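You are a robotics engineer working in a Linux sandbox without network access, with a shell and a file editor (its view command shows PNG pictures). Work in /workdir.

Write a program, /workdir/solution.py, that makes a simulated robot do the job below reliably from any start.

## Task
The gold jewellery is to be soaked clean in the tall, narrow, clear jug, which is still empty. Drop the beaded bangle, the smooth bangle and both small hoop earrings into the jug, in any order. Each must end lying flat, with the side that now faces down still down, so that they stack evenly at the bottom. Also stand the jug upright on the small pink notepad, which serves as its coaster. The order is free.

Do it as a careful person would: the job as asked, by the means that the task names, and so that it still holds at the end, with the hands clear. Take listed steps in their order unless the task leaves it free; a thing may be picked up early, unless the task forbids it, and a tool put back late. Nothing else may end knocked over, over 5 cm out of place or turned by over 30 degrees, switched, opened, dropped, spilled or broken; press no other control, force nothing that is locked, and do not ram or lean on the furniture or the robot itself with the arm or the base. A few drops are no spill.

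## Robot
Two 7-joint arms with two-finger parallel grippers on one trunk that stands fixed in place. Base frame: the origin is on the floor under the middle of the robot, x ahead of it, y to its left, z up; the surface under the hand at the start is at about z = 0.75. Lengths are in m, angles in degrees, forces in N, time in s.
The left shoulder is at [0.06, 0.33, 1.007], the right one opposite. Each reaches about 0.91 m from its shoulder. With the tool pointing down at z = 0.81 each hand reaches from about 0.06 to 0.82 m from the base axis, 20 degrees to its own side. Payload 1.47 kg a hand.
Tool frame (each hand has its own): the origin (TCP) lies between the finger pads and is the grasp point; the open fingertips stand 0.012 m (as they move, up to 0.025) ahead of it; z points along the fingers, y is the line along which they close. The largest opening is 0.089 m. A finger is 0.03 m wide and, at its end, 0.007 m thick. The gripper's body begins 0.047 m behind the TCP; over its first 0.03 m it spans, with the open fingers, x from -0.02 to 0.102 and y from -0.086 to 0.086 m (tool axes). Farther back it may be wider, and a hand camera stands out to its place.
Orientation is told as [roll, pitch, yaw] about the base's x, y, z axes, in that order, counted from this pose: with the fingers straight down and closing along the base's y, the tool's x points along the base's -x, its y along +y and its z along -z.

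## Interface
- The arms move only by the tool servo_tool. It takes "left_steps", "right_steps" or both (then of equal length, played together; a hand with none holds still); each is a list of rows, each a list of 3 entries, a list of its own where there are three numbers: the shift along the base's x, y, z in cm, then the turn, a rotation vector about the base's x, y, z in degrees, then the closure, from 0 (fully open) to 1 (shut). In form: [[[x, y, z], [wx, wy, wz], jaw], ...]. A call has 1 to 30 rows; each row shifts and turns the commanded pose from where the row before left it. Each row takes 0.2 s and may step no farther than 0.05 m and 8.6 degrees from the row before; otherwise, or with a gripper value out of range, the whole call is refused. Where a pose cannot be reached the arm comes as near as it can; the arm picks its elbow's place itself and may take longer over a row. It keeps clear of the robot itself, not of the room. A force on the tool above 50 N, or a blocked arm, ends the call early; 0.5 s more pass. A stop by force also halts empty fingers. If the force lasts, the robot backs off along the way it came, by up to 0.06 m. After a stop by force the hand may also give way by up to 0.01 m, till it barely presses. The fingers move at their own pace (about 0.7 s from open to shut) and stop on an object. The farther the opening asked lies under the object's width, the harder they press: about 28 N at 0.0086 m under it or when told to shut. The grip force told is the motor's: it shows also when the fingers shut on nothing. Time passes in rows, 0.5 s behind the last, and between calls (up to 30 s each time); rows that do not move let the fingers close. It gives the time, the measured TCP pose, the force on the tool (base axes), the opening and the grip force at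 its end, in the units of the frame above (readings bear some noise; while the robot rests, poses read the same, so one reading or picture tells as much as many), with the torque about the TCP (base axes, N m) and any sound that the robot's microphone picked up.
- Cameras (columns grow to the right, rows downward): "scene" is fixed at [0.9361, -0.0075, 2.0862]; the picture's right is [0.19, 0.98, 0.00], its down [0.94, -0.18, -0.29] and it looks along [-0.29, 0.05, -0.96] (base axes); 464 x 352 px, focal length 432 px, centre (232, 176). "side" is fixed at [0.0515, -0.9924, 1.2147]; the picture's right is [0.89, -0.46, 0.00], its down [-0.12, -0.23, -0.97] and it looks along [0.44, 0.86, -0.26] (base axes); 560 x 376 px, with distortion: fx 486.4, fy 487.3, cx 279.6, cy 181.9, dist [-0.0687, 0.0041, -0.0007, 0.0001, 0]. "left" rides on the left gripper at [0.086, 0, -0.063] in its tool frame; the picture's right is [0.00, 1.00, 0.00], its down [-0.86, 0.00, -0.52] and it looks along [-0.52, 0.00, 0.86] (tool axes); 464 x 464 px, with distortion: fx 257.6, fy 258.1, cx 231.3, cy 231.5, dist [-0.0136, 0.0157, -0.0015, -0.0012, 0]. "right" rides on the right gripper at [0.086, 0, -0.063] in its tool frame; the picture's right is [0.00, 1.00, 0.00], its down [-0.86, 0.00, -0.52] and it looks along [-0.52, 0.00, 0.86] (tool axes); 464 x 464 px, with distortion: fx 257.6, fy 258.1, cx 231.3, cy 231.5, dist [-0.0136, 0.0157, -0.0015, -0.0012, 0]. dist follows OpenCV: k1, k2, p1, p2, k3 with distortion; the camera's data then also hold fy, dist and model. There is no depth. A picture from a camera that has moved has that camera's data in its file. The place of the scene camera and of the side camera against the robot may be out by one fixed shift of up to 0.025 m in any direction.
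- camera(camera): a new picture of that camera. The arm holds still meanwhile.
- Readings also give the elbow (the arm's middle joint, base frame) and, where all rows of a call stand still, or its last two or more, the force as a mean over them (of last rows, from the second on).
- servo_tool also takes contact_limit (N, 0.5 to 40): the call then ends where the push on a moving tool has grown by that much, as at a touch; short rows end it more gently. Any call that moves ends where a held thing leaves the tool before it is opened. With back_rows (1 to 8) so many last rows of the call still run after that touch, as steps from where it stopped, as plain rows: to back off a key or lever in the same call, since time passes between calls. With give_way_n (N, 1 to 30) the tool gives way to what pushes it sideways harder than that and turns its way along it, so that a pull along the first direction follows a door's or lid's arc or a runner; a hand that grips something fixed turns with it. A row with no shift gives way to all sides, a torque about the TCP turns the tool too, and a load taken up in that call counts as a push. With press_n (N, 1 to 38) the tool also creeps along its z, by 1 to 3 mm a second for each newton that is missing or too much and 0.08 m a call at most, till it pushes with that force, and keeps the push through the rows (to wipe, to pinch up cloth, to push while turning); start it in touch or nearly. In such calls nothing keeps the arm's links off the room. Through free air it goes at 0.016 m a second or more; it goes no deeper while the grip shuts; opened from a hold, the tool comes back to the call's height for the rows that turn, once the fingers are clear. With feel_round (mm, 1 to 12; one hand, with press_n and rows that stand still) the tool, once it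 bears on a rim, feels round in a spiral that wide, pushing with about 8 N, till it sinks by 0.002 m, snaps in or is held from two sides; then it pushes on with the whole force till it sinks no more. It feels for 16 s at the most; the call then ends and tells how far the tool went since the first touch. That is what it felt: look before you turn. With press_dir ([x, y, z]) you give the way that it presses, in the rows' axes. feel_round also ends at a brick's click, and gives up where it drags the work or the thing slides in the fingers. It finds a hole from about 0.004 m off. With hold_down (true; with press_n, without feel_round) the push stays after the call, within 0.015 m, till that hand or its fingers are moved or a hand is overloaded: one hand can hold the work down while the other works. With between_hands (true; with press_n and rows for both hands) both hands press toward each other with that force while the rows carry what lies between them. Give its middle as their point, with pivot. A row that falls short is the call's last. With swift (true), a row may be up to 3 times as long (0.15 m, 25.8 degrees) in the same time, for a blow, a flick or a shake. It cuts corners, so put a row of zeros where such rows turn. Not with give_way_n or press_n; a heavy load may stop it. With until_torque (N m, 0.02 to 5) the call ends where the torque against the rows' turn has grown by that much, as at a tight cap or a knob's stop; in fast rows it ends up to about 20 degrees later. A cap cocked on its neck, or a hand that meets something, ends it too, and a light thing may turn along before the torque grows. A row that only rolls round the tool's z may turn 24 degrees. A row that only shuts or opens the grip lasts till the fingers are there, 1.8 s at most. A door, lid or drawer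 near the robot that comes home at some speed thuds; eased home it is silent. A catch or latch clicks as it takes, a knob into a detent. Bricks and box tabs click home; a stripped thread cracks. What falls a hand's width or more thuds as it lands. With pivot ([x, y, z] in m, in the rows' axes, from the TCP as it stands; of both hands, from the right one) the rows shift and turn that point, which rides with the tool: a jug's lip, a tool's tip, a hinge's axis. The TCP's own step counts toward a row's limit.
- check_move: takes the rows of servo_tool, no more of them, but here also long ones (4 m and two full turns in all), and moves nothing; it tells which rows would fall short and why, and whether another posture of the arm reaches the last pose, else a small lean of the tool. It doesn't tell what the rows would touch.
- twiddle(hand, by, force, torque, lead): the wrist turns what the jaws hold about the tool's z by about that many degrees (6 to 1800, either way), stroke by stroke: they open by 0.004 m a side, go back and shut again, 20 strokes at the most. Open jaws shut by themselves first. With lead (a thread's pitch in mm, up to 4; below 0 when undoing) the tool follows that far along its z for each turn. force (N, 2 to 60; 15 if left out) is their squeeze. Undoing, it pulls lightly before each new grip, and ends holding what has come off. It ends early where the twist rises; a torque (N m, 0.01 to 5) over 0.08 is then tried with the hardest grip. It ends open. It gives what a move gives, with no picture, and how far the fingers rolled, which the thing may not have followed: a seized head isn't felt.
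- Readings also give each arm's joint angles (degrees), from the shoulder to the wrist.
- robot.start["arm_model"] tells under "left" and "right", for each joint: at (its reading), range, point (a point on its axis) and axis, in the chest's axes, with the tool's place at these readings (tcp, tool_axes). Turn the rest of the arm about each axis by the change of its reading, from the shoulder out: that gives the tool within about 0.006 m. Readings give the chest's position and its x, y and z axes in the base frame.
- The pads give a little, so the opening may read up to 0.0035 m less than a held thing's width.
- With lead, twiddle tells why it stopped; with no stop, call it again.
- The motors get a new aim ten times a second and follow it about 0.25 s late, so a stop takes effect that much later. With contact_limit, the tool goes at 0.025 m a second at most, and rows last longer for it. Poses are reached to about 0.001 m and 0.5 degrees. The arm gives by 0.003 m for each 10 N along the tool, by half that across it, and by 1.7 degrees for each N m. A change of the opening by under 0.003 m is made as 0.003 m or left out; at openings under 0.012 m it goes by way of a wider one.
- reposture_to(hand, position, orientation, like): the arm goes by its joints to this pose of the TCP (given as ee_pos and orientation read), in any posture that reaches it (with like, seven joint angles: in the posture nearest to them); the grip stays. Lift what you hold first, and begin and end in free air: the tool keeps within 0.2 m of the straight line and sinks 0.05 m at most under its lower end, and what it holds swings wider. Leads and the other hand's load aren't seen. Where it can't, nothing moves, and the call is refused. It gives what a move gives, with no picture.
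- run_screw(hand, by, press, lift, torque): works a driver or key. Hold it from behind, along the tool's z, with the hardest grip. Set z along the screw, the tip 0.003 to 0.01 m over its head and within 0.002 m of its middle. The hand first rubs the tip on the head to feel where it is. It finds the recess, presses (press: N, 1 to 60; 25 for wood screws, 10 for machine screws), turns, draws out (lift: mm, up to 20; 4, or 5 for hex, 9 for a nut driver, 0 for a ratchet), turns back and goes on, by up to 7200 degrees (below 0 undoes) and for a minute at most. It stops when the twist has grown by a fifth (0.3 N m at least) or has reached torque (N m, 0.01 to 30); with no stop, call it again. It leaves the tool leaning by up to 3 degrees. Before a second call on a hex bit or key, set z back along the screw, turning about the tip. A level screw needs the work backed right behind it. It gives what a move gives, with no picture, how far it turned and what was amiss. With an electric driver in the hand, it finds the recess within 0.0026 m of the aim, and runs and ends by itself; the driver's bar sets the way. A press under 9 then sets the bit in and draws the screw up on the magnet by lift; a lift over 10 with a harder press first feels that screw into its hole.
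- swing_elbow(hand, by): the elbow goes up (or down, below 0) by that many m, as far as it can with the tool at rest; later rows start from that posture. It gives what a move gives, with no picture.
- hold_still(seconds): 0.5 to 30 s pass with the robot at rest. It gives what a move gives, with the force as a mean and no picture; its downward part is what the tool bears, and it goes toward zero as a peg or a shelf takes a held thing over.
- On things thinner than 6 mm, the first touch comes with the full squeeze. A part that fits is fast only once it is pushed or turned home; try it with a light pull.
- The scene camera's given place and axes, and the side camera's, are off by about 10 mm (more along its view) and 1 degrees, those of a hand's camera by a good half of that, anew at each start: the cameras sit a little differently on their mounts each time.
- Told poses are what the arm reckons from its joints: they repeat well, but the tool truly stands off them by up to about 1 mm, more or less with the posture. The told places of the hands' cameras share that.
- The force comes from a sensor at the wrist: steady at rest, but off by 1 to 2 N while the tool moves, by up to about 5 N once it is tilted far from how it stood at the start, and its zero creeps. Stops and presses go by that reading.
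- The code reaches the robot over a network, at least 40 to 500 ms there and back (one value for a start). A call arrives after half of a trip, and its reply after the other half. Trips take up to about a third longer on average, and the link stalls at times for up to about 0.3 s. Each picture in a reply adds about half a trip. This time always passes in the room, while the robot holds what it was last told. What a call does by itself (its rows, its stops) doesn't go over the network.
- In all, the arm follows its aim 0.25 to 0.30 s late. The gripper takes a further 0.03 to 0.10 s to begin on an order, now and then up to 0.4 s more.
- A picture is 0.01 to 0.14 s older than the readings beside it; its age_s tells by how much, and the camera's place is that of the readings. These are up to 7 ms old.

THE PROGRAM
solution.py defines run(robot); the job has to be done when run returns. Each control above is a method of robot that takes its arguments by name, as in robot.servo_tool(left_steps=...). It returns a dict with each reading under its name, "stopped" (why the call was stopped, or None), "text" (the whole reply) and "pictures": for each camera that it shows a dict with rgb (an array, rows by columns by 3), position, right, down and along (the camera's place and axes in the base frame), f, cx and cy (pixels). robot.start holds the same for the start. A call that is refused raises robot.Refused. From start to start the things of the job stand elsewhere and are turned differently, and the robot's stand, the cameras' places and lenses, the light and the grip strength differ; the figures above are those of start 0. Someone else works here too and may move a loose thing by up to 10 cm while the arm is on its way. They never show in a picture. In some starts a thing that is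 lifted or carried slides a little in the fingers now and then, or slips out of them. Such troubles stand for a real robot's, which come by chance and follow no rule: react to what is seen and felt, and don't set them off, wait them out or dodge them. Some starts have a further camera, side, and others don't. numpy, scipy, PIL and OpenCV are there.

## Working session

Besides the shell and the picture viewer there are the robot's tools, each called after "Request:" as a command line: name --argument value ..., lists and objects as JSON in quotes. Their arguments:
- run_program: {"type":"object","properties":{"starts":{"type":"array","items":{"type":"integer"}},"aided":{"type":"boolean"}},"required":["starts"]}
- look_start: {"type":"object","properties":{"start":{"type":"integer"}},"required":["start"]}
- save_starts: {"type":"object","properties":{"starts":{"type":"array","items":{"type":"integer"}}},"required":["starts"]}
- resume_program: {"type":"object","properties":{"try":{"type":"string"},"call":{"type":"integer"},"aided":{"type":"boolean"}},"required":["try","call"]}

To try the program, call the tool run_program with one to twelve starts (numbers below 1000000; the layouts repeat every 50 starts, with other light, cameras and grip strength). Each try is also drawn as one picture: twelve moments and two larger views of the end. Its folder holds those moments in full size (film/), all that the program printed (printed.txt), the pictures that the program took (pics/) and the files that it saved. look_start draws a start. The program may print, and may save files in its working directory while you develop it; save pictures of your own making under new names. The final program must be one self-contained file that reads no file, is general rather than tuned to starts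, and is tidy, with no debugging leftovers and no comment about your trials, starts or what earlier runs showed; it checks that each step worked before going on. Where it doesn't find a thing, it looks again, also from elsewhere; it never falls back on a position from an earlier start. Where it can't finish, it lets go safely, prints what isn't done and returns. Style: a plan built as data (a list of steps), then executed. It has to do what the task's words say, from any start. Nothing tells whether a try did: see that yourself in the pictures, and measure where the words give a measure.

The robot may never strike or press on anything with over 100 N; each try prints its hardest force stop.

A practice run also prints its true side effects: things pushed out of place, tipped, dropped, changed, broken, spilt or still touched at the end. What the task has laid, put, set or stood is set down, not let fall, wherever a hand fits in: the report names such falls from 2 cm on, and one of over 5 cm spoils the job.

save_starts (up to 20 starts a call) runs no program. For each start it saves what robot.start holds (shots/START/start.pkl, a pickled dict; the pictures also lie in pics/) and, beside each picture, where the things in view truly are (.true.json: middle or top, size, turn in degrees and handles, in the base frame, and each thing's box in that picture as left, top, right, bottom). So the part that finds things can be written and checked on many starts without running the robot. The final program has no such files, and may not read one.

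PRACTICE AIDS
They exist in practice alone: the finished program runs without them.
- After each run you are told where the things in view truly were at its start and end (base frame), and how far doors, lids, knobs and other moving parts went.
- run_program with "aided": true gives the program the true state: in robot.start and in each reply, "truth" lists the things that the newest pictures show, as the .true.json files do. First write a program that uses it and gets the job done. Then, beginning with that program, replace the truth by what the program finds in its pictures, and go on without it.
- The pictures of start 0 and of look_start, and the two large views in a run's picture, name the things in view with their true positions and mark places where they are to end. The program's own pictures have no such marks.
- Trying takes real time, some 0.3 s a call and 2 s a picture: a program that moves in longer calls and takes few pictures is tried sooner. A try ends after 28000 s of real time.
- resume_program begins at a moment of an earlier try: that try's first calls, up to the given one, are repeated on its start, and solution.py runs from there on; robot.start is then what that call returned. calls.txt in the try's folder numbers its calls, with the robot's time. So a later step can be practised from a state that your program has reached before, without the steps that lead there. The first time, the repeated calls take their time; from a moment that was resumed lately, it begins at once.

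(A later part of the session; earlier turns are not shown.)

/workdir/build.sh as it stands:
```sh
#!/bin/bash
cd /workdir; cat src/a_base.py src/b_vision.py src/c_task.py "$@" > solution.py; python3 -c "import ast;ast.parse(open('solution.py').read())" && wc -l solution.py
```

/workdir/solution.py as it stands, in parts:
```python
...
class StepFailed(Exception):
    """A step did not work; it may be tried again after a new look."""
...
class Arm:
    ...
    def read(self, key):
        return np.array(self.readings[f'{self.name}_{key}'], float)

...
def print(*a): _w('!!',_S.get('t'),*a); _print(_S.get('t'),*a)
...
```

```bash
cd /workdir && sed -n 381,760p src/c_task.py
```

```text
        depths, failures = depth_of(high), self.failures_at(piece)
        return ((lean > 1) * (0.6 - 0.3 * len(failures)) + 0.004 * lean + (0.05 + 0.02 * lean) * on_gap
                + 0.00005 * abs(wrap(bearing(pick.axes[:, 0]) - pick.arm.bearing_of(piece.centre)))
                + 2 * max(0, 0.04 - room) + sum(10 * max(0, 0.008 - gap) + 0.5 * (gap < 0.001) for gap in near)
                + 2 * depth_of(low).sum() + 0.3 * depths.sum() + 8 * max(0, depths.max() - 0.02)
                + 0.15 * sum(np.linalg.norm(turn_between(axes, pick.axes)) < 25 for axes in failures))

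    def plan_pick(self, piece):
        """The way to take a piece that keeps the hand best clear of everything else, or None."""
        depth_of = self.free.intrusion(self.flat_things() + [(self.jug.centre, 0.075)])
        for arm in (self.left, self.right):
            picks = [Pick(arm, tool_axes(side, lean), min(OPEN, 2 * piece.kind.outer + 0.01))
                     for side, lean in itertools.product(range(0, 360, 10), (0, 6, 12, 22, 32, 42, 52))]
            costs = {pick: self.pick_cost(piece, pick, depth_of) for pick in picks}
            for pick in sorted((pick for pick in picks if costs[pick] is not None), key=costs.get):
                ground = pick.ground(piece)
                beyond = ground - 0.003 * UP + 0.008 * heading(arm.bearing_of(ground))
                if arm_clears_jug(arm, beyond, pick.axes, self.jug) and arm.reaches(pick.axes, ground + 0.11 * UP):
                    pick.hover = arm.above(ground, pick.axes, CARRY_Z)
                    if pick.hover is not None:
                        return pick
        return None

    def sight_piece(self, arm, piece):
        """Look at a piece again and make sure that it has not moved."""
        view = self.cameras.look(arm)
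        seen = fit_ring(view, piece.kind, piece.centre)
        if seen is None or apart(seen.centre, piece.centre) > 0.009:
            raise StepFailed(f'the {piece.kind.name} is no longer where it was')
        self.follow_up(piece, seen, view, 0.009)
        piece.facing = seen.facing
        self.cameras.calibrate()
        return view, seen

    def watch_jug(self, view):
        """Give up the step if a picture shows the jug away from its known place."""
        jug = find_jug(view, self.jug.centre, 0.11, z=self.rim_z)
        if jug and apart(jug.centre, self.jug.centre) > 0.02:
            raise StepFailed('the jug has moved')

    def reach_for(self, piece, pick):
        """Bring the open fingers down round a piece, looking at it on the way, till they touch the table."""
        arm = pick.arm
        self.take_turn(arm)
        arm.swing(pick.hover, pick.axes)
        arm.jaws(pick.opening)
        self.watch_jug(self.sight_piece(arm, piece)[0])
        arm.go(pick.ground(piece) + 0.11 * UP, pick.axes)
        try:
            self.feel_down(piece, pick)
        except StepFailed:
            self.failed_picks.append((piece.centre, pick.axes))
            raise
        # The fingertips come forward as they close; they are to end just on the table.
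        growth = tip_ahead(2 * piece.kind.outer - 0.002) - tip_ahead(pick.opening)
        arm.go_on(arm.position - pick.axes[:, 2] * (growth - 0.0007), pick.axes)

    def feel_down(self, piece, pick):
        """Go the last way by touch. Upright fingers that meet something may take an earring off their middle."""
        arm = pick.arm
        if not arm.feel_to(pick.ground(piece) + 0.024 * UP, 4, 0.005):
            piece.centre = (self.sight_piece(arm, piece)[1].centre + piece.centre) / 2
            for shift in (0, 0.006, -0.006) if piece.kind is EARRING and pick.axes[2, 0] < 0.01 else (0,):
                ground = pick.ground(piece) + shift * pick.axes[:, 0]
                arm.follow([(place, pick.axes) for place in (at_height(arm.position, ground[2] + 0.022), ground + 0.02 * UP)])
                arm.feel_to(ground - 0.006 * UP, 3, 0.002)
                if arm.position[2] < ground[2] + 0.003:
                    return
        raise StepFailed(f'the hand met something above the {piece.kind.name}')

    def feel_width(self, piece, pick):
        """The piece's width under a full squeeze.

        The smooth bangle has eight sides, and leaves the fingers most calmly when they hold it
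        neither by two sides nor by two corners; the hand is turned till they do.
        """
        arm = pick.arm
        for way in (1, -1, -1, 0):
            width = arm.jaws(0)
            if not -0.008 < width - 2 * piece.kind.outer < 0.005:
                self.failed_picks.append((piece.centre, pick.axes))
                raise StepFailed(f'the fingers missed the {piece.kind.name}')
            if piece.kind is not SMOOTH or 0.0645 < width < 0.0671 or not way:
                break
            turned = turn(way * (10 if width < 0.066 else 14) * UP) @ arm.orientation
            if arm.reaches(turned, arm.position, arm.position + 0.11 * UP):
                arm.jaws(0.076)
                arm.go_on(arm.position, turned)
        return width

    def grip_lightly(self, piece, pick):
        """Hold a piece with a few newtons: a hard squeeze would flick it over as it is let go."""
        arm, width = pick.arm, self.feel_width(piece, pick)
        under, step = 0.0008, 0.0002
        for _ in range(10):
            arm.jaws(width + 0.005)
            reached, force = arm.jaws(width - under), arm.read('finger_force')
            if reached < width - under - 0.0008:
                width, under = self.feel_width(piece, pick), 0.0008
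            elif force < 1.7:
                under += step
            elif force > 9:
                under, step = under - 0.00013, 0.0001
            else:
                return
        arm.jaws(width - 0.0015)

    def see_held(self, arm, piece, grip, most_skew=0.15):
        """Look at the piece in the fingers; gives the picture and the piece's centre."""
        view = self.cameras.look(arm)
        expected = arm.position + arm.orientation @ grip
        held = fit_held(view, piece.kind, expected, arm.orientation[:, 1])
        if held is None or apart(held[0], expected) > 0.007 or held[1] > most_skew:
            raise StepFailed(f'the {piece.kind.name} slipped')
        return view, held[0]

    def releases(self, piece):
        """Turns of the hand, each with the piece's offset from the jug's axis; the best first.

        The earrings go to opposite sides, gap outward, so that the bangles lie evenly on them.
        The smooth bangle goes onto the beaded one.
        """
        spins, to_table = sorted(range(-180, 180, 10), key=abs), turn(self.jug.facing * UP)
        if piece.kind is not EARRING:
            offset = to_table @ self.landed.get(BEADED, np.zeros(3))
            return [(spin, offset / max(1, np.linalg.norm(offset) / 0.007)) for spin in spins]
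        if EARRING in self.landed:
            sides = bearing(-to_table @ self.landed[EARRING]) + np.array([0, 30, -30, 60, -60, 90, -90])
            return [(side - piece.facing + spin, EARRING_ASIDE * heading(side)) for side in sides for spin in spins]
        offsets = [(spin, EARRING_ASIDE * heading(piece.facing + spin)) for spin in spins]
        upright = tool_axes(self.left.bearing_of(self.jug.centre))
        return sorted(offsets, key=lambda way: not self.left.reaches(upright, self.jug.centre - way[1] + 0.065 * UP))

    def plan_release(self, arm, piece, axes, grip):
        """The hand's axes over the jug and the piece's offset from the jug's axis."""
        for spin, offset in self.releases(piece):
            turned = turn(spin * UP) @ axes
            tcp = self.jug.centre + offset - turned @ grip
            if playable(arm, [(tcp + 0.04 * UP, turned), (tcp, turned)]):
                return turned, offset
        raise StepFailed('the jug is out of reach')

    def sight_rim(self, view):
        rim = fit_rim(view, self.jug)
        if rim is None:
            raise StepFailed('the jug has moved')
        return rim

    def let_fall(self, arm, piece, grip, axes, offset):
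        """Centre the piece over the jug, lower it level into the mouth and open the fingers."""
        height = RIM_Z + 0.002 + piece.kind.thick / 2
        arm.swing(at_height(self.jug.centre + offset, height + 0.033) - axes @ grip, axes)
        view, centre = self.see_held(arm, piece, grip)
        aim = at_height((self.sight_rim(view) + self.jug.centre) / 2 + offset, height)
        for _ in range(3):
            target = arm.position + aim - centre
            path = (at_height(target, max(target[2], arm.position[2] - 0.02)), target, target)
            arm.follow([(position, arm.orientation) for position in path], 0.015)
            view, centre = self.see_held(arm, piece, grip)
            self.sight_rim(view)
            if np.linalg.norm(aim - centre) < 0.0016:
                break
        if np.linalg.norm(aim - centre) > 0.004:
            raise StepFailed(f'the {piece.kind.name} could not be centred')
        arm.jaws(OPEN)
        self.aimed = offset

    def put_back(self, pick, origin):
        """Set whatever the fingers may still hold down where it was taken."""
        arm = pick.arm
        if arm.position[2] > origin[2] + 0.12:
            arm.rise(CARRY_Z)
            arm.swing(pick.hover, pick.axes)
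            arm.feel_along([(origin + height * UP, pick.axes) for height in (0.11, 0.016)], 4)
        if arm.position[2] > origin[2] + 0.002:
            arm.feel_to(origin, 3, 0.002)
        arm.jaws(pick.opening)

    def drop(self, kind):
        """Take a piece of this kind from the table and drop it flat into the jug."""
        self.aimed = None
        self.stage_jug()
        if not any(view.mount is self.cameras.mounts['left'] and apart(view.pose()[0], self.jug.centre) < 0.1
                   and view.pose()[0][2] < 1.18 for view, _ in self.jug.sightings):
            self.inspect_jug(self.left)
        pieces = self.on_table(kind)
        if not pieces:
            raise StepFailed(f'no {kind.name} was found on the table')
        piece = max(pieces, key=lambda piece: (piece.kind is kind, -len(self.failures_at(piece)),
                                               apart(piece.centre, self.left.shoulder)))
        pick = self.plan_pick(piece)
        if pick is None:
            self.failed_picks.append((piece.centre, TOOL_DOWN))
            raise StepFailed(f'the {kind.name} cannot be reached')
        arm = pick.arm
        self.reach_for(piece, pick)
        origin = arm.position
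        try:
            self.grip_lightly(piece, pick)
            level = arm.orientation
            grip = (piece.centre - arm.position) @ level * [1, 0, 1]
            arm.go(origin + 0.016 * UP, pace=0.008)
            self.see_held(arm, piece, grip, 0.1)
            axes, offset = self.plan_release(arm, piece, level, grip)
            arm.follow([(origin + 0.11 * UP, pick.axes), (pick.hover, pick.axes)], pace=0.045)
            self.let_fall(arm, piece, grip, axes, offset)
        except StepFailed:
            self.put_back(pick, origin)
            raise
        self.pieces.remove(piece)

    def beaded_centre(self):
        offset = turn(self.jug.facing * UP) @ self.landed.get(BEADED, np.zeros(3))
        return at_height(self.jug.centre + offset, JUG_FLOOR + EARRING.thick + BEADED.thick / 2)

    def dropped(self, kind):
        """Whether the gold on the jug's floor has grown by a piece, or the smooth bangle now covers the beads."""
        view = self.inspect_jug(self.left)
        gold = gold_area(view, self.jug)
        grown = gold > self.gold + 0.25 * 2 * np.pi * kind.radius * kind.thick
        if kind is SMOOTH and BEADED in self.landed:
            gone = self.aimed is not None or not self.on_table(kind)
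            grown = gone and (grown or bead_pattern(view, self.beaded_centre()) < 0.8 * self.beads)
        if not grown:
            return False
        if kind is not SMOOTH and kind not in self.landed:
            ring = (fit_ring(view, kind, self.beaded_centre(), crowded=True) if kind is BEADED else
                    next((ring for ring in find_rings(view, self.jug.centre, 0.03, JUG_FLOOR) if ring.kind is kind), None))
            offset = at_height(ring.centre - self.jug.centre, 0) if ring else self.aimed
            self.landed[kind] = np.zeros(3) if offset is None else turn(-self.jug.facing * UP) @ offset
        self.gold, self.beads = gold, bead_pattern(view, self.beaded_centre())
        self.wanted.remove(kind)
        return True

    # Standing the jug on the notepad.

    def grip_handle(self, arm, grip, axes):
        """Reach so far past the handle that it lies behind the pads and the tips prop the jug's wall.

        Gives the load that the empty hand read.
        """
        outward = heading(self.jug.facing)
        arm.swing(grip + 0.105 * UP + 0.012 * outward, axes)
        arm.jaws(0.055)
        self.watch_jug(self.cameras.look(arm))
        if arm.feel_to(grip + 0.012 * UP + 0.012 * outward, 4, 0.005):
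            raise StepFailed('the hand met something above the handle')
        unloaded = arm.load()
        for deeper in (0, 0.004, 0.008):
            arm.feel_to(grip - deeper * outward, 4, 0.003)
            if 0.007 < arm.jaws(0) < 0.019:
                return unloaded
            arm.jaws(0.055)
        raise StepFailed('the handle was missed')

    def carry_to_pad(self, arm, lean, spin, unloaded):
        """Carry the lifted jug in short legs; after each, feel that it hangs free and look at the pad."""
        centre, facing, width = self.jug.centre, self.jug.facing, arm.width
        grip, last_facing = HANDLE_GRIP + (JUG_LIFT + self.jug_floor - TABLE) * UP, facing + spin
        seen = None
        while True:
            if arm.load() - unloaded < 6.5 or abs(arm.width - width) > 0.0015:
                raise StepFailed('the jug slipped in the fingers')
            if apart(centre, self.pad.centre) < 0.2:
                # Seen past the jug, the pad counts as moved only once two pictures agree on it.
                before, seen = seen, find_pad(self.cameras.look(arm), self.pad.centre, 0.11)
                if before and seen and apart(before.centre, seen.centre) < 0.012 < apart(seen.centre, self.pad.centre) / 2:
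                    self.pad = seen
            way = apart(centre, self.pad.centre)
            if way < 0.002:
                return
            share = min(1, (0.1 if way > 0.22 else 0.05) / way)
            leg_end, leg_spin = centre + share * (self.pad.centre - centre), share * (last_facing - facing)
            if arm.feel_along(jug_path(centre, facing, leg_end, leg_spin, grip, tool_axes(180, lean))[1:], 4.5):
                raise StepFailed('the jug slipped in the fingers')
            centre, facing = leg_end, facing + leg_spin

    def stand_jug(self):
        """Carry the jug low over the table by its handle and set it down on the middle of the pad."""
        arm = self.right
        if self.jug is None or self.pad is None:
            raise StepFailed('the jug or the notepad was not found')
        self.stage_jug()
        self.inspect_jug(arm)
        self.inspect_pad(arm)
        plan = plan_carry(arm, self.jug.centre, self.jug.facing, self.pad)
        if plan is None:
            raise StepFailed('the handle cannot be reached')
        lean, spin = plan
        rotation = turn(self.jug.facing * UP)
        grip, axes = at_height(self.jug.centre, self.jug_floor) + rotation @ HANDLE_GRIP, rotation @ tool_axes(180, lean)
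        unloaded = self.grip_handle(arm, grip, axes)
        on_table = arm.position[2] - self.jug_floor + TABLE
        try:
            arm.go(grip + JUG_LIFT * UP, axes, pace=0.008)
            self.carry_to_pad(arm, lean, spin, unloaded)
        finally:
            arm.feel_to(at_height(arm.position, on_table - 0.006), 6, 0.002)
            facing = bearing(-arm.orientation[:, 0])
            centre = arm.position - HANDLE_GRIP[0] * heading(facing)
            on_pad = arm.position[2] > on_table + 0.004 and apart(centre, self.pad.centre) < 0.06
            self.jug_floor = PAD_Z if on_pad else TABLE
            self.jug = Thing('jug', at_height(centre, self.rim_z), facing)
            arm.jaws(0.06)
            arm.go(arm.position + 0.012 * (UP + heading(facing)), pace=0.01)
            arm.rise(grip[2] + 0.105)

    def stands_on_pad(self):
        """Whether the jug came to rest at the pad's height, and its rim is seen over the pad's middle."""
        self.inspect_jug(self.right)
        return self.pad is not None and self.jug_floor > TABLE and apart(self.jug.centre, self.pad.centre) < 0.016

    def clear_hands(self):
        for arm in (self.right, self.left):
            self.park(arm)

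    def hands_are_clear(self):
        return all(arm.position[2] > CLEAR_Z for arm in (self.left, self.right))


# ---------------------------------------------------------------- the plan

@dataclass
class Step:
    name: str
    action: object
    check: object
    arguments: tuple = ()


PLAN = [
    Step('find the jug, the notepad and the jewellery', Job.survey, Job.all_found),
    Step('bring the jug within reach', Job.stage_jug, Job.jug_is_handy),
    Step('drop the first hoop earring into the jug', Job.drop, Job.dropped, (EARRING,)),
    Step('drop the second hoop earring into the jug', Job.drop, Job.dropped, (EARRING,)),
    Step('drop the beaded bangle into the jug', Job.drop, Job.dropped, (BEADED,)),
    Step('drop the smooth bangle into the jug', Job.drop, Job.dropped, (SMOOTH,)),
    Step('stand the jug on the notepad', Job.stand_jug, Job.stands_on_pad),
    Step('take the hands away', Job.clear_hands, Job.hands_are_clear),
]
RETRIES_PER_STEP, RETRIES_IN_ALL = 4, 14


def attempt(job, step, look_first):
    """Try a step once and tell whether its check passes."""
    try:
        if look_first and step.action is not Job.survey:
            job.survey()
        step.action(job, *step.arguments)
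    except StepFailed as failure:
        print(f'{step.name}: {failure}')
    try:
        return step.check(job, *step.arguments)
    except StepFailed as failure:
        print(f'{step.name}: {failure}')
        return False


def run(robot):
    job, retries_left, undone = Job(robot), RETRIES_IN_ALL, []
    for step in PLAN:
        done = attempt(job, step, False)
        for _ in range(min(RETRIES_PER_STEP, retries_left)):
            if done:
                break
            done, retries_left = attempt(job, step, True), retries_left - 1
        if not done:
            undone.append(step.name)
    print(f'Not done: {"; ".join(undone)}.' if undone else 'Done.')
```

```bash
cd /workdir && python3 - <<'E'
import re
p='src/c_task.py'; s=open(p).read()
old="raise StepFailed(f'the {piece.kind.name} slipped')"
assert s.count(old)==1
s=s.replace(old,"raise StepFailed(f'the {piece.kind.name} slipped, and may have turned over if it fell')")
open(p,'w').write(s)
E
./build.sh && python3 - <<'E'
import ast,re,collections
s=open('/workdir/solution.py').read()
t=ast.parse(s)
defs=[]
for n in ast.walk(t):
    if isinstance(n,(ast.FunctionDef,ast.ClassDef)): defs.append(n.name)
    if isinstance(n,ast.Name) and isinstance(n.ctx,ast.Store): defs.append(n.id)
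    if isinstance(n,ast.Attribute) and isinstance(n.ctx,ast.Store): defs.append(n.attr)
words=collections.Counter(re.findall(r'\w+',s))
print('used once:',sorted({d for d in defs if words[d]<2}))
# unused args / locals
for f in ast.walk(t):
    if isinstance(f,ast.FunctionDef):
        loads={n.id for n in ast.walk(f) if isinstance(n,ast.Name) and isinstance(n.ctx,ast.Load)}
        stores={n.id for n in ast.walk(f) if isinstance(n,ast.Name) and isinstance(n.ctx,ast.Store)}|{a.arg for a in f.args.args}
        u=stores-loads-{'_','self'}
        if u: print(f.name,u)
print(max(len(l) for l in s.splitlines()))
print([w for w in ('open(','truth','pickle','trace','TODO','debug') if w in s])
E
md5sum solution.py
```

```text
1367 solution.py
used once: []
133
[]
358b1b0c4e20c552f583ccd03cf0aab4  solution.py
```

Request:
run_program --starts '[182,183,184,185,186,187,188,189,200,201,202,203]' --aided false

```text
start 182: the program ran to its end; ended at 296 s after 173 calls; force stops 0; side effects: none; picture: runs/047_start182/film.png
truly, at the start (base frame, m): beaded bangle middle [0.589, 0.258, 0.755], turned -10.0 degrees; jug top [0.481, -0.186, 0.758], turned 49.0 degrees; plain bangle middle [0.395, 0.099, 0.753], turned 177.0 degrees; hoop earring middle [0.488, 0.299, 0.752], turned -79.0 degrees; hoop earring middle [0.388, 0.014, 0.752], turned -148.0 degrees; water jug middle [0.497, -0.168, 0.855], turned 49.0 degrees; spiral notepad middle [0.816, -0.035, 0.754], turned -152.0 degrees; trinket dish middle [0.643, 0.365, 0.759], turned 0.0 degrees
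truly, at the end (base frame, m): beaded bangle middle [0.818, -0.031, 0.777], turned -14.0 degrees; jug top [0.817, -0.032, 0.767], turned -134.0 degrees; plain bangle middle [0.817, -0.032, 0.785], turned 169.0 degrees; hoop earring middle [0.842, -0.021, 0.769], turned 25.0 degrees; hoop earring middle [0.786, -0.048, 0.769], turned -153.0 degrees; water jug middle [0.801, -0.05, 0.864], turned -134.0 degrees; spiral notepad middle [0.816, -0.035, 0.754], turned -152.0 degrees; notebook cover middle [0.49, -0.473, 0.757], turned to 0.0 degrees (shut 178.0, open 0.0); ribbon marker middle [0.355, -0.546, 0.733]; green pen middle [0.513, -0.564, 0.763], turned -1.0 degrees; open notebook middle [0.49, -0.625, 0.755], turned 0.0 degrees
truly, parts that move: notebook cover turns from 178 (shut) to 0 (open) degrees: 0 at the start, 0 to 0 on the way, 0 at the end
Done.

start 183: the program ran to its end; ended at 291 s after 156 calls; force stops 0; side effects: none; picture: runs/047_start183/film.png
truly, at the start (base frame, m): beaded bangle middle [0.549, 0.189, 0.755], turned -69.0 degrees; jug top [0.606, -0.02, 0.758], turned 117.0 degrees; plain bangle middle [0.435, 0.318, 0.753], turned -77.0 degrees; hoop earring middle [0.649, 0.259, 0.752], turned 70.0 degrees; hoop earring middle [0.409, 0.193, 0.752], turned 136.0 degrees; water jug middle [0.595, 0.001, 0.855], turned 117.0 degrees; spiral notepad middle [0.794, 0.049, 0.754], turned -22.0 degrees; trinket dish middle [0.643, 0.365, 0.759], turned 0.0 degrees; scented candle middle [0.768, 0.247, 0.806], turned -40.0 degrees; scented candle middle [0.812, 0.342, 0.806], turned 0.0 degrees; round tray middle [0.825, 0.288, 0.757], turned 0.0 degrees; scented candle middle [0.865, 0.268, 0.8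], turned -75.0 degrees
truly, at the end (base frame, m): beaded bangle middle [0.795, 0.035, 0.777], turned 39.0 degrees; jug top [0.797, 0.048, 0.767], turned -151.0 degrees; plain bangle middle [0.796, 0.042, 0.785], turned 13.0 degrees; hoop earring middle [0.768, 0.063, 0.769], turned 138.0 degrees; hoop earring middle [0.825, 0.035, 0.769], turned -33.0 degrees; water jug middle [0.776, 0.036, 0.864], turned -151.0 degrees; spiral notepad middle [0.794, 0.049, 0.754], turned -22.0 degrees; notebook cover middle [0.49, -0.473, 0.757], turned to 0.0 degrees (shut 178.0, open 0.0); ribbon marker middle [0.355, -0.546, 0.733]; green pen middle [0.513, -0.564, 0.763], turned -1.0 degrees; open notebook middle [0.49, -0.625, 0.755], turned 0.0 degrees
truly, parts that move: notebook cover turns from 178 (shut) to 0 (open) degrees: 0 at the start, 0 to 0 on the way, 0 at the end
Done.

start 184: the program ran to its end; ended at 606 s after 300 calls; force stops 1, the hardest at 50 N; side effects: none; picture: runs/047_start184/film.png
truly, at the start (base frame, m): beaded bangle middle [0.413, 0.246, 0.755], turned -19.0 degrees; jug top [0.388, -0.148, 0.758], turned -7.0 degrees; plain bangle middle [0.254, 0.365, 0.753], turned -146.0 degrees; hoop earring middle [0.609, 0.155, 0.752], turned -165.0 degrees; hoop earring middle [0.377, 0.382, 0.752], turned -137.0 degrees; water jug middle [0.412, -0.151, 0.855], turned -7.0 degrees; spiral notepad middle [0.763, 0.144, 0.754], turned 178.0 degrees; trinket dish middle [0.493, 0.415, 0.759], turned 0.0 degrees; scented candle middle [0.618, 0.297, 0.806], turned -40.0 degrees; scented candle middle [0.662, 0.392, 0.806], turned 0.0 degrees; round tray middle [0.675, 0.338, 0.757], turned 0.0 degrees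; scented candle middle [0.715, 0.318, 0.8], turned -75.0 degrees
truly, at the end (base frame, m): beaded bangle middle [0.764, 0.142, 0.777], turned -15.0 degrees; jug top [0.764, 0.143, 0.767], turned -122.0 degrees; plain bangle middle [0.764, 0.14, 0.785], turned 174.0 degrees; hoop earring middle [0.731, 0.132, 0.769], turned -150.0 degrees; hoop earring middle [0.79, 0.152, 0.769], turned 18.0 degrees; water jug middle [0.751, 0.122, 0.864], turned -122.0 degrees; spiral notepad middle [0.763, 0.144, 0.754], turned 178.0 degrees; green pen middle [0.363, -0.514, 0.763], turned -1.0 degrees; notebook cover middle [0.34, -0.423, 0.757], turned to 0.0 degrees (shut 178.0, open 0.0); open notebook middle [0.34, -0.575, 0.755], turned 0.0 degrees; jewellery box lid middle [0.569, -0.6, 0.804], turned to -0.0 degrees (shut 0.0, open 105.0); ribbon marker middle [0.205, -0.496, 0.733]
truly, parts that move: notebook cover turns from 178 (shut) to 0 (open) degrees: 0 at the start, 0 to 0 on the way, 0 at the end; jewellery box lid turns from 0 (shut) to 105 (open) degrees: -0 at the start, -0 to -0 on the way, -0 at the end
drop the smooth bangle into the jug: the fingers missed the smooth bangle
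drop the smooth bangle into the jug: the smooth bangle slipped, and may have turned over if it fell
drop the smooth bangle into the jug: the smooth bangle slipped, and may have turned over if it fell
Done.

start 185: the program ran to its end; ended at 297 s after 153 calls; force stops 0; side effects: none; picture: runs/047_start185/film.png
truly, at the start (base frame, m): beaded bangle middle [0.462, 0.124, 0.755], turned 76.0 degrees; jug top [0.459, -0.101, 0.758], turned 128.0 degrees; plain bangle middle [0.45, 0.296, 0.753], turned 70.0 degrees; hoop earring middle [0.567, 0.245, 0.752], turned 1.0 degrees; hoop earring middle [0.46, 0.213, 0.752], turned 162.0 degrees; water jug middle [0.444, -0.082, 0.855], turned 128.0 degrees; spiral notepad middle [0.829, 0.084, 0.754], turned 69.0 degrees; notebook cover middle [0.44, -0.423, 0.757], turned to 0.0 degrees (shut 178.0, open 0.0); trinket dish middle [0.593, 0.415, 0.759], turned 0.0 degrees; soft leather tie belt middle [0.757, -0.362, 0.768], its own corners [[0.744, -0.378, 0.779], [0.769, -0.347, 0.776], [0.762, -0.343, 0.754], [0.737, -0.373, 0.754]], 8% lying open
truly, at the end (base frame, m): beaded bangle middle [0.828, 0.086, 0.777], turned 160.0 degrees; jug top [0.829, 0.085, 0.767], turned -151.0 degrees; plain bangle middle [0.829, 0.084, 0.785], turned 153.0 degrees; hoop earring middle [0.834, 0.111, 0.769], turned 89.0 degrees; hoop earring middle [0.823, 0.05, 0.769], turned -96.0 degrees; water jug middle [0.807, 0.073, 0.864], turned -151.0 degrees; spiral notepad middle [0.829, 0.084, 0.754], turned 69.0 degrees; green pen middle [0.463, -0.514, 0.763], turned -1.0 degrees; notebook cover middle [0.44, -0.423, 0.757], turned to 0.0 degrees (shut 178.0, open 0.0); open notebook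 middle [0.44, -0.575, 0.755], turned 0.0 degrees; ribbon marker middle [0.305, -0.496, 0.733]
truly, parts that move: notebook cover turns from 178 (shut) to 0 (open) degrees: 0 at the start, 0 to 0 on the way, 0 at the end
Done.

start 186: the program ran to its end; ended at 299 s after 170 calls; force stops 0; side effects: none; picture: runs/047_start186/film.png
truly, at the start (base frame, m): beaded bangle middle [0.647, 0.238, 0.755], turned 179.0 degrees; jug top [0.526, -0.119, 0.758], turned 13.0 degrees; plain bangle middle [0.446, 0.307, 0.753], turned 116.0 degrees; hoop earring middle [0.727, 0.25, 0.752], turned 0.0 degrees; hoop earring middle [0.433, 0.183, 0.752], turned 66.0 degrees; water jug middle [0.549, -0.114, 0.855], turned 13.0 degrees; spiral notepad middle [0.764, -0.176, 0.754], turned -135.0 degrees
truly, at the end (base frame, m): beaded bangle middle [0.767, -0.178, 0.777], turned 157.0 degrees; jug top [0.767, -0.177, 0.767], turned -143.0 degrees; plain bangle middle [0.767, -0.178, 0.785], turned 106.0 degrees; hoop earring middle [0.793, -0.184, 0.769], turned -5.0 degrees; hoop earring middle [0.742, -0.17, 0.769], turned -170.0 degrees; water jug middle [0.748, -0.191, 0.864], turned -143.0 degrees; spiral notepad middle [0.764, -0.176, 0.754], turned -135.0 degrees; ribbon marker middle [0.405, -0.546, 0.733]; notebook cover middle [0.54, -0.473, 0.757], turned to 0.0 degrees (shut 178.0, open 0.0); green pen middle [0.563, -0.564, 0.763], turned -1.0 degrees
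truly, parts that move: notebook cover turns from 178 (shut) to 0 (open) degrees: 0 at the start, 0 to 0 on the way, 0 at the end; jewellery box lid turns from 0 (shut) to 105 (open) degrees: -0 at the start, -0 to -0 on the way, -0 at the end
Done.

start 187: the program ran to its end; ended at 228 s after 147 calls; force stops 0; side effects: none; picture: runs/047_start187/film.png
truly, at the start (base frame, m): beaded bangle middle [0.592, 0.203, 0.755], turned -9.0 degrees; jug top [0.435, -0.118, 0.758], turned -124.0 degrees; plain bangle middle [0.496, 0.331, 0.753], turned -88.0 degrees; hoop earring middle [0.677, 0.25, 0.752], turned 0.0 degrees; hoop earring middle [0.409, 0.342, 0.752], turned -107.0 degrees; water jug middle [0.421, -0.138, 0.855], turned -124.0 degrees; spiral notepad middle [0.661, -0.126, 0.754], turned -116.0 degrees
truly, at the end (base frame, m): beaded bangle middle [0.664, -0.128, 0.777], turned -12.0 degrees; jug top [0.665, -0.127, 0.767], turned -136.0 degrees; plain bangle middle [0.665, -0.128, 0.785], turned -106.0 degrees; hoop earring middle [0.69, -0.137, 0.769], turned -23.0 degrees; hoop earring middle [0.64, -0.115, 0.769], turned 154.0 degrees; water jug middle [0.648, -0.143, 0.864], turned -136.0 degrees; spiral notepad middle [0.661, -0.126, 0.754], turned -116.0 degrees; notebook cover middle [0.49, -0.473, 0.757], turned to 0.0 degrees (shut 178.0, open 0.0); ribbon marker middle [0.355, -0.546, 0.733]; green pen middle [0.513, -0.564, 0.763], turned -1.0 degrees; open notebook middle [0.49, -0.625, 0.755], turned 0.0 degrees
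truly, parts that move: notebook cover turns from 178 (shut) to 0 (open) degrees: 0 at the start, 0 to 0 on the way, 0 at the end
Done.

start 188: the program ran to its end; ended at 278 s after 163 calls; force stops 0; side effects: none; picture: runs/047_start188/film.png
truly, at the start (base frame, m): beaded bangle middle [0.572, 0.166, 0.755], turned -140.0 degrees; plain bangle middle [0.452, 0.274, 0.753], turned 104.0 degrees; hoop earring middle [0.677, 0.25, 0.752], turned 0.0 degrees; hoop earring middle [0.436, 0.031, 0.752], turned -75.0 degrees; water jug middle [0.587, -0.047, 0.855], turned -94.0 degrees; spiral notepad middle [0.782, -0.126, 0.754], turned -159.0 degrees; trinket dish middle [0.643, 0.365, 0.759], turned 0.0 degrees
truly, at the end (base frame, m): beaded bangle middle [0.783, -0.124, 0.777], turned 171.0 degrees; jug top [0.784, -0.123, 0.767], turned -139.0 degrees; plain bangle middle [0.783, -0.126, 0.785], turned 61.0 degrees; hoop earring middle [0.801, -0.144, 0.769], turned -51.0 degrees; hoop earring middle [0.771, -0.102, 0.769], turned 73.0 degrees; water jug middle [0.765, -0.139, 0.864], turned -139.0 degrees; spiral notepad middle [0.782, -0.126, 0.754], turned -159.0 degrees; notebook cover middle [0.49, -0.473, 0.757], turned to 0.0 degrees (shut 178.0, open 0.0); ribbon marker middle [0.355, -0.546, 0.733]; green pen middle [0.513, -0.564, 0.763], turned -1.0 degrees; open notebook middle [0.49, -0.625, 0.755], turned 0.0 degrees
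truly, parts that move: notebook cover turns from 178 (shut) to 0 (open) degrees: 0 at the start, 0 to 0 on the way, 0 at the end
drop the second hoop earring into the jug: the hoop earring slipped, and may have turned over if it fell
Done.

start 189: the program ran to its end; ended at 364 s after 196 calls; force stops 0; side effects: none; picture: runs/047_start189/film.png
truly, at the start (base frame, m): beaded bangle middle [0.622, 0.275, 0.755], turned 0.0 degrees; jug top [0.534, -0.128, 0.758], turned 41.0 degrees; plain bangle middle [0.545, 0.153, 0.753], turned -177.0 degrees; hoop earring middle [0.655, 0.115, 0.752], turned 14.0 degrees; hoop earring middle [0.403, -0.059, 0.752], turned -50.0 degrees; water jug middle [0.552, -0.112, 0.855], turned 41.0 degrees; spiral notepad middle [0.868, -0.153, 0.754], turned 103.0 degrees; notebook cover middle [0.49, -0.473, 0.757], turned to 0.0 degrees (shut 178.0, open 0.0); trinket dish middle [0.643, 0.365, 0.759], turned 0.0 degrees
truly, at the end (base frame, m): beaded bangle middle [0.873, -0.153, 0.777], turned -9.0 degrees; jug top [0.873, -0.153, 0.767], turned -143.0 degrees; plain bangle middle [0.873, -0.154, 0.785], turned 167.0 degrees; hoop earring middle [0.906, -0.153, 0.769], turned 9.0 degrees; hoop earring middle [0.846, -0.155, 0.769], turned -160.0 degrees; water jug middle [0.853, -0.167, 0.864], turned -143.0 degrees; spiral notepad middle [0.868, -0.153, 0.754], turned 103.0 degrees; notebook cover middle [0.49, -0.473, 0.757], turned to 0.0 degrees (shut 178.0, open 0.0); ribbon marker middle [0.355, -0.546, 0.733]; green pen middle [0.513, -0.564, 0.763], turned -1.0 degrees; open notebook middle [0.49, -0.625, 0.755], turned 0.0 degrees
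truly, parts that move: notebook cover turns from 178 (shut) to 0 (open) degrees: 0 at the start, 0 to 0 on the way, 0 at the end
bring the jug within reach: the rim was missed
Done.

start 200: the program ran to its end; ended at 417 s after 221 calls; force stops 0; side effects: none; picture: runs/047_start200/film.png
truly, at the start (base frame, m): beaded bangle middle [0.637, 0.208, 0.755], turned -100.0 degrees; jug top [0.65, -0.118, 0.758], turned 5.0 degrees; plain bangle middle [0.425, 0.279, 0.753], turned -108.0 degrees; hoop earring middle [0.507, 0.309, 0.752], turned 4.0 degrees; hoop earring middle [0.416, 0.135, 0.752], turned -126.0 degrees; water jug middle [0.674, -0.116, 0.855], turned 5.0 degrees; spiral notepad middle [0.914, -0.126, 0.754], turned 98.0 degrees; trinket dish middle [0.643, 0.365, 0.759], turned 0.0 degrees; scented candle middle [0.768, 0.247, 0.806], turned -40.0 degrees
truly, at the end (base frame, m): beaded bangle middle [0.913, -0.125, 0.777], turned -109.0 degrees; jug top [0.913, -0.124, 0.767], turned -141.0 degrees; plain bangle middle [0.913, -0.125, 0.785], turned -123.0 degrees; hoop earring middle [0.94, -0.129, 0.769], turned 1.0 degrees; hoop earring middle [0.879, -0.121, 0.769], turned -177.0 degrees; water jug middle [0.894, -0.139, 0.864], turned -141.0 degrees; spiral notepad middle [0.914, -0.126, 0.754], turned 98.0 degrees; notebook cover middle [0.49, -0.473, 0.757], turned to 0.0 degrees (shut 178.0, open 0.0); ribbon marker middle [0.355, -0.546, 0.733]; green pen middle [0.513, -0.564, 0.763], turned -1.0 degrees; open notebook middle [0.49, -0.625, 0.755], turned 0.0 degrees
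truly, parts that move: notebook cover turns from 178 (shut) to 0 (open) degrees: 0 at the start, 0 to 0 on the way, 0 at the end
bring the jug within reach: the jug slipped in the fingers
Done.

start 201: the program ran to its end; ended at 359 s after 206 calls; force stops 0; side effects: none; picture: runs/047_start201/film.png
truly, at the start (base frame, m): beaded bangle middle [0.472, 0.325, 0.755], turned 0.0 degrees; jug top [0.373, 0.094, 0.758], turned -45.0 degrees; plain bangle middle [0.29, 0.368, 0.753], turned -144.0 degrees; hoop earring middle [0.397, 0.224, 0.752], turned -83.0 degrees; hoop earring middle [0.236, 0.148, 0.752], turned 139.0 degrees; water jug middle [0.39, 0.077, 0.855], turned -45.0 degrees; spiral notepad middle [0.78, 0.109, 0.754], turned 30.0 degrees; trinket dish middle [0.493, 0.415, 0.759], turned 0.0 degrees; scented candle middle [0.662, 0.392, 0.806], turned 0.0 degrees; scented candle middle [0.618, 0.297, 0.806], turned -40.0 degrees; round tray middle [0.675, 0.338, 0.757], turned 0.0 degrees; scented candle middle [0.715, 0.318, 0.8], turned -75.0 degrees
truly, at the end (base frame, m): beaded bangle middle [0.78, 0.111, 0.777], turned -1.0 degrees; jug top [0.779, 0.11, 0.767], turned -124.0 degrees; plain bangle middle [0.78, 0.114, 0.785], turned -150.0 degrees; hoop earring middle [0.778, 0.084, 0.769], turned -100.0 degrees; hoop earring middle [0.779, 0.135, 0.769], turned 90.0 degrees; water jug middle [0.766, 0.09, 0.864], turned -124.0 degrees; spiral notepad middle [0.78, 0.109, 0.754], turned 30.0 degrees; green pen middle [0.363, -0.514, 0.763], turned -1.0 degrees; notebook cover middle [0.34, -0.423, 0.757], turned to 0.0 degrees (shut 178.0, open 0.0); open notebook middle [0.34, -0.575, 0.755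], turned 0.0 degrees; jewellery box lid middle [0.569, -0.6, 0.804], turned to -0.0 degrees (shut 0.0, open 105.0); ribbon marker middle [0.205, -0.496, 0.733]
truly, parts that move: notebook cover turns from 178 (shut) to 0 (open) degrees: 0 at the start, 0 to 0 on the way, 0 at the end; jewellery box lid turns from 0 (shut) to 105 (open) degrees: -0 at the start, -0 to -0 on the way, -0 at the end
drop the smooth bangle into the jug: no smooth bangle was found on the table
Done.

start 202: the program ran to its end; ended at 272 s after 181 calls; force stops 0; side effects: none; picture: runs/047_start202/film.png
truly, at the start (base frame, m): beaded bangle middle [0.523, 0.131, 0.755], turned -147.0 degrees; jug top [0.384, -0.095, 0.758], turned -10.0 degrees; plain bangle middle [0.467, 0.317, 0.753], turned 111.0 degrees; hoop earring middle [0.586, 0.266, 0.752], turned -84.0 degrees; hoop earring middle [0.429, 0.218, 0.752], turned -109.0 degrees; water jug middle [0.408, -0.099, 0.855], turned -10.0 degrees; spiral notepad middle [0.792, 0.014, 0.754], turned -144.0 degrees; trinket dish middle [0.593, 0.365, 0.759], turned 0.0 degrees; scented candle middle [0.718, 0.247, 0.806], turned -40.0 degrees; scented candle middle [0.762, 0.342, 0.806], turned 0.0 degrees; round tray middle [0.775, 0.288, 0.757], turned 0.0 degrees; scented candle middle [0.815, 0.268, 0.8], turned -75.0 degrees
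truly, at the end (base frame, m): beaded bangle middle [0.79, 0.015, 0.777], turned 121.0 degrees; jug top [0.791, 0.017, 0.767], turned -105.0 degrees; plain bangle middle [0.789, 0.014, 0.785], turned 24.0 degrees; hoop earring middle [0.765, 0.021, 0.769], turned 161.0 degrees; hoop earring middle [0.822, 0.011, 0.769], turned -5.0 degrees; water jug middle [0.785, -0.006, 0.864], turned -105.0 degrees; spiral notepad middle [0.792, 0.014, 0.754], turned -144.0 degrees; notebook cover middle [0.44, -0.473, 0.757], turned to 0.0 degrees (shut 178.0, open 0.0); green pen middle [0.463, -0.564, 0.763], turned -1.0 degrees; ribbon marker middle [0.305, -0.546, 0.733]; open notebook middle [0.44, -0.625, 0.755], turned 0.0 degrees
truly, parts that move: notebook cover turns from 178 (shut) to 0 (open) degrees: 0 at the start, 0 to 0 on the way, 0 at the end
Done.

start 203: the program ran to its end; ended at 287 s after 179 calls; force stops 0; side effects: none; picture: runs/047_start203/film.png
truly, at the start (base frame, m): beaded bangle middle [0.643, 0.194, 0.755], turned -79.0 degrees; jug top [0.603, -0.183, 0.758], turned -61.0 degrees; plain bangle middle [0.455, 0.276, 0.753], turned -67.0 degrees; hoop earring middle [0.64, 0.279, 0.752], turned 3.0 degrees; hoop earring middle [0.651, 0.077, 0.752], turned -30.0 degrees; water jug middle [0.615, -0.204, 0.855], turned -61.0 degrees; spiral notepad middle [0.891, -0.147, 0.754], turned 12.0 degrees; trinket dish middle [0.693, 0.365, 0.759], turned 0.0 degrees; scented candle middle [0.818, 0.247, 0.806], turned -40.0 degrees
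truly, at the end (base frame, m): beaded bangle middle [0.902, -0.136, 0.777], turned -87.0 degrees; jug top [0.896, -0.147, 0.767], turned -143.0 degrees; plain bangle middle [0.9, -0.141, 0.785], turned -80.0 degrees; hoop earring middle [0.869, -0.125, 0.769], turned 126.0 degrees; hoop earring middle [0.917, -0.165, 0.769], turned -34.0 degrees; water jug middle [0.877, -0.161, 0.864], turned -143.0 degrees; spiral notepad middle [0.891, -0.147, 0.754], turned 11.0 degrees; ribbon marker middle [0.405, -0.546, 0.733]; notebook cover middle [0.54, -0.473, 0.757], turned to 0.0 degrees (shut 178.0, open 0.0); green pen middle [0.563, -0.564, 0.763], turned -1.0 degrees
truly, parts that move: notebook cover turns from 178 (shut) to 0 (open) degrees: 0 at the start, 0 to 0 on the way, 0 at the end
Done.
```

```bash
cd /workdir && md5sum solution.py && ls runs/047_start184 && ls runs/047_start184/pics | wc -l && head -c 1500 runs/047_start184/calls.txt && grep -n -i "force\|stop" runs/047_start184/calls.txt | head -20
```

```text
358b1b0c4e20c552f583ccd03cf0aab4  solution.py
calls.txt
film
film.png
pics
printed.txt
solution.py
134
1 1.0 s servo_tool
2 4.7 s reposture_to
3 8.2 s reposture_to
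4 8.6 s camera
5 15.3 s reposture_to
6 15.6 s camera
7 23.0 s reposture_to
8 23.3 s camera
9 29.5 s reposture_to
10 31.6 s reposture_to
11 31.9 s camera
12 35.2 s servo_tool
13 39.0 s reposture_to
14 40.4 s servo_tool
15 40.7 s camera
16 45.1 s servo_tool
17 46.3 s hold_still
18 47.8 s servo_tool
19 49.2 s servo_tool
20 50.5 s hold_still
21 57.3 s servo_tool
22 60.7 s servo_tool
23 63.8 s servo_tool
24 65.3 s servo_tool
25 66.6 s servo_tool
26 67.6 s servo_tool
27 69.7 s reposture_to
28 70.0 s camera
29 72.0 s servo_tool
30 74.2 s reposture_to
31 76.8 s reposture_to
32 77.1 s camera
33 79.3 s servo_tool
34 82.0 s reposture_to
35 83.4 s servo_tool
36 83.7 s camera
37 86.8 s servo_tool
38 91.3 s servo_tool
39 91.6 s camera
40 94.1 s servo_tool
41 97.4 s servo_tool
42 98.5 s servo_tool
43 100.3 s servo_tool
44 101.9 s servo_tool
45 103.1 s servo_tool
46 104.4 s servo_tool
47 106.4 s servo_tool
48 107.7 s servo_tool
49 108.0 s camera
50 110.8 s servo_tool
51 113.1 s reposture_to
52 113.4 s camera
53 116.2 s servo_tool
54 116.5 s camera
55 118.3 s servo_tool
56 119.5 s servo_tool
57 121.7 s reposture_to
58 122.1 s camera
59 124.4 s servo_tool
60 128.6 s reposture_to
61 130.0 s servo_tool
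62 130.5 s camera
63 132.8 s servo_tool
64 137.2 s servo_tool
65 137.7 s camera
66 139.4 s servo_tool
67 142.7 s servo_tool
68 143.8 s servo_tool
69 145.6 s servo_tool
70 147.5 s servo_tool
71 149.4 s servo_tool
72 150.6 s servo_tool
73 
```

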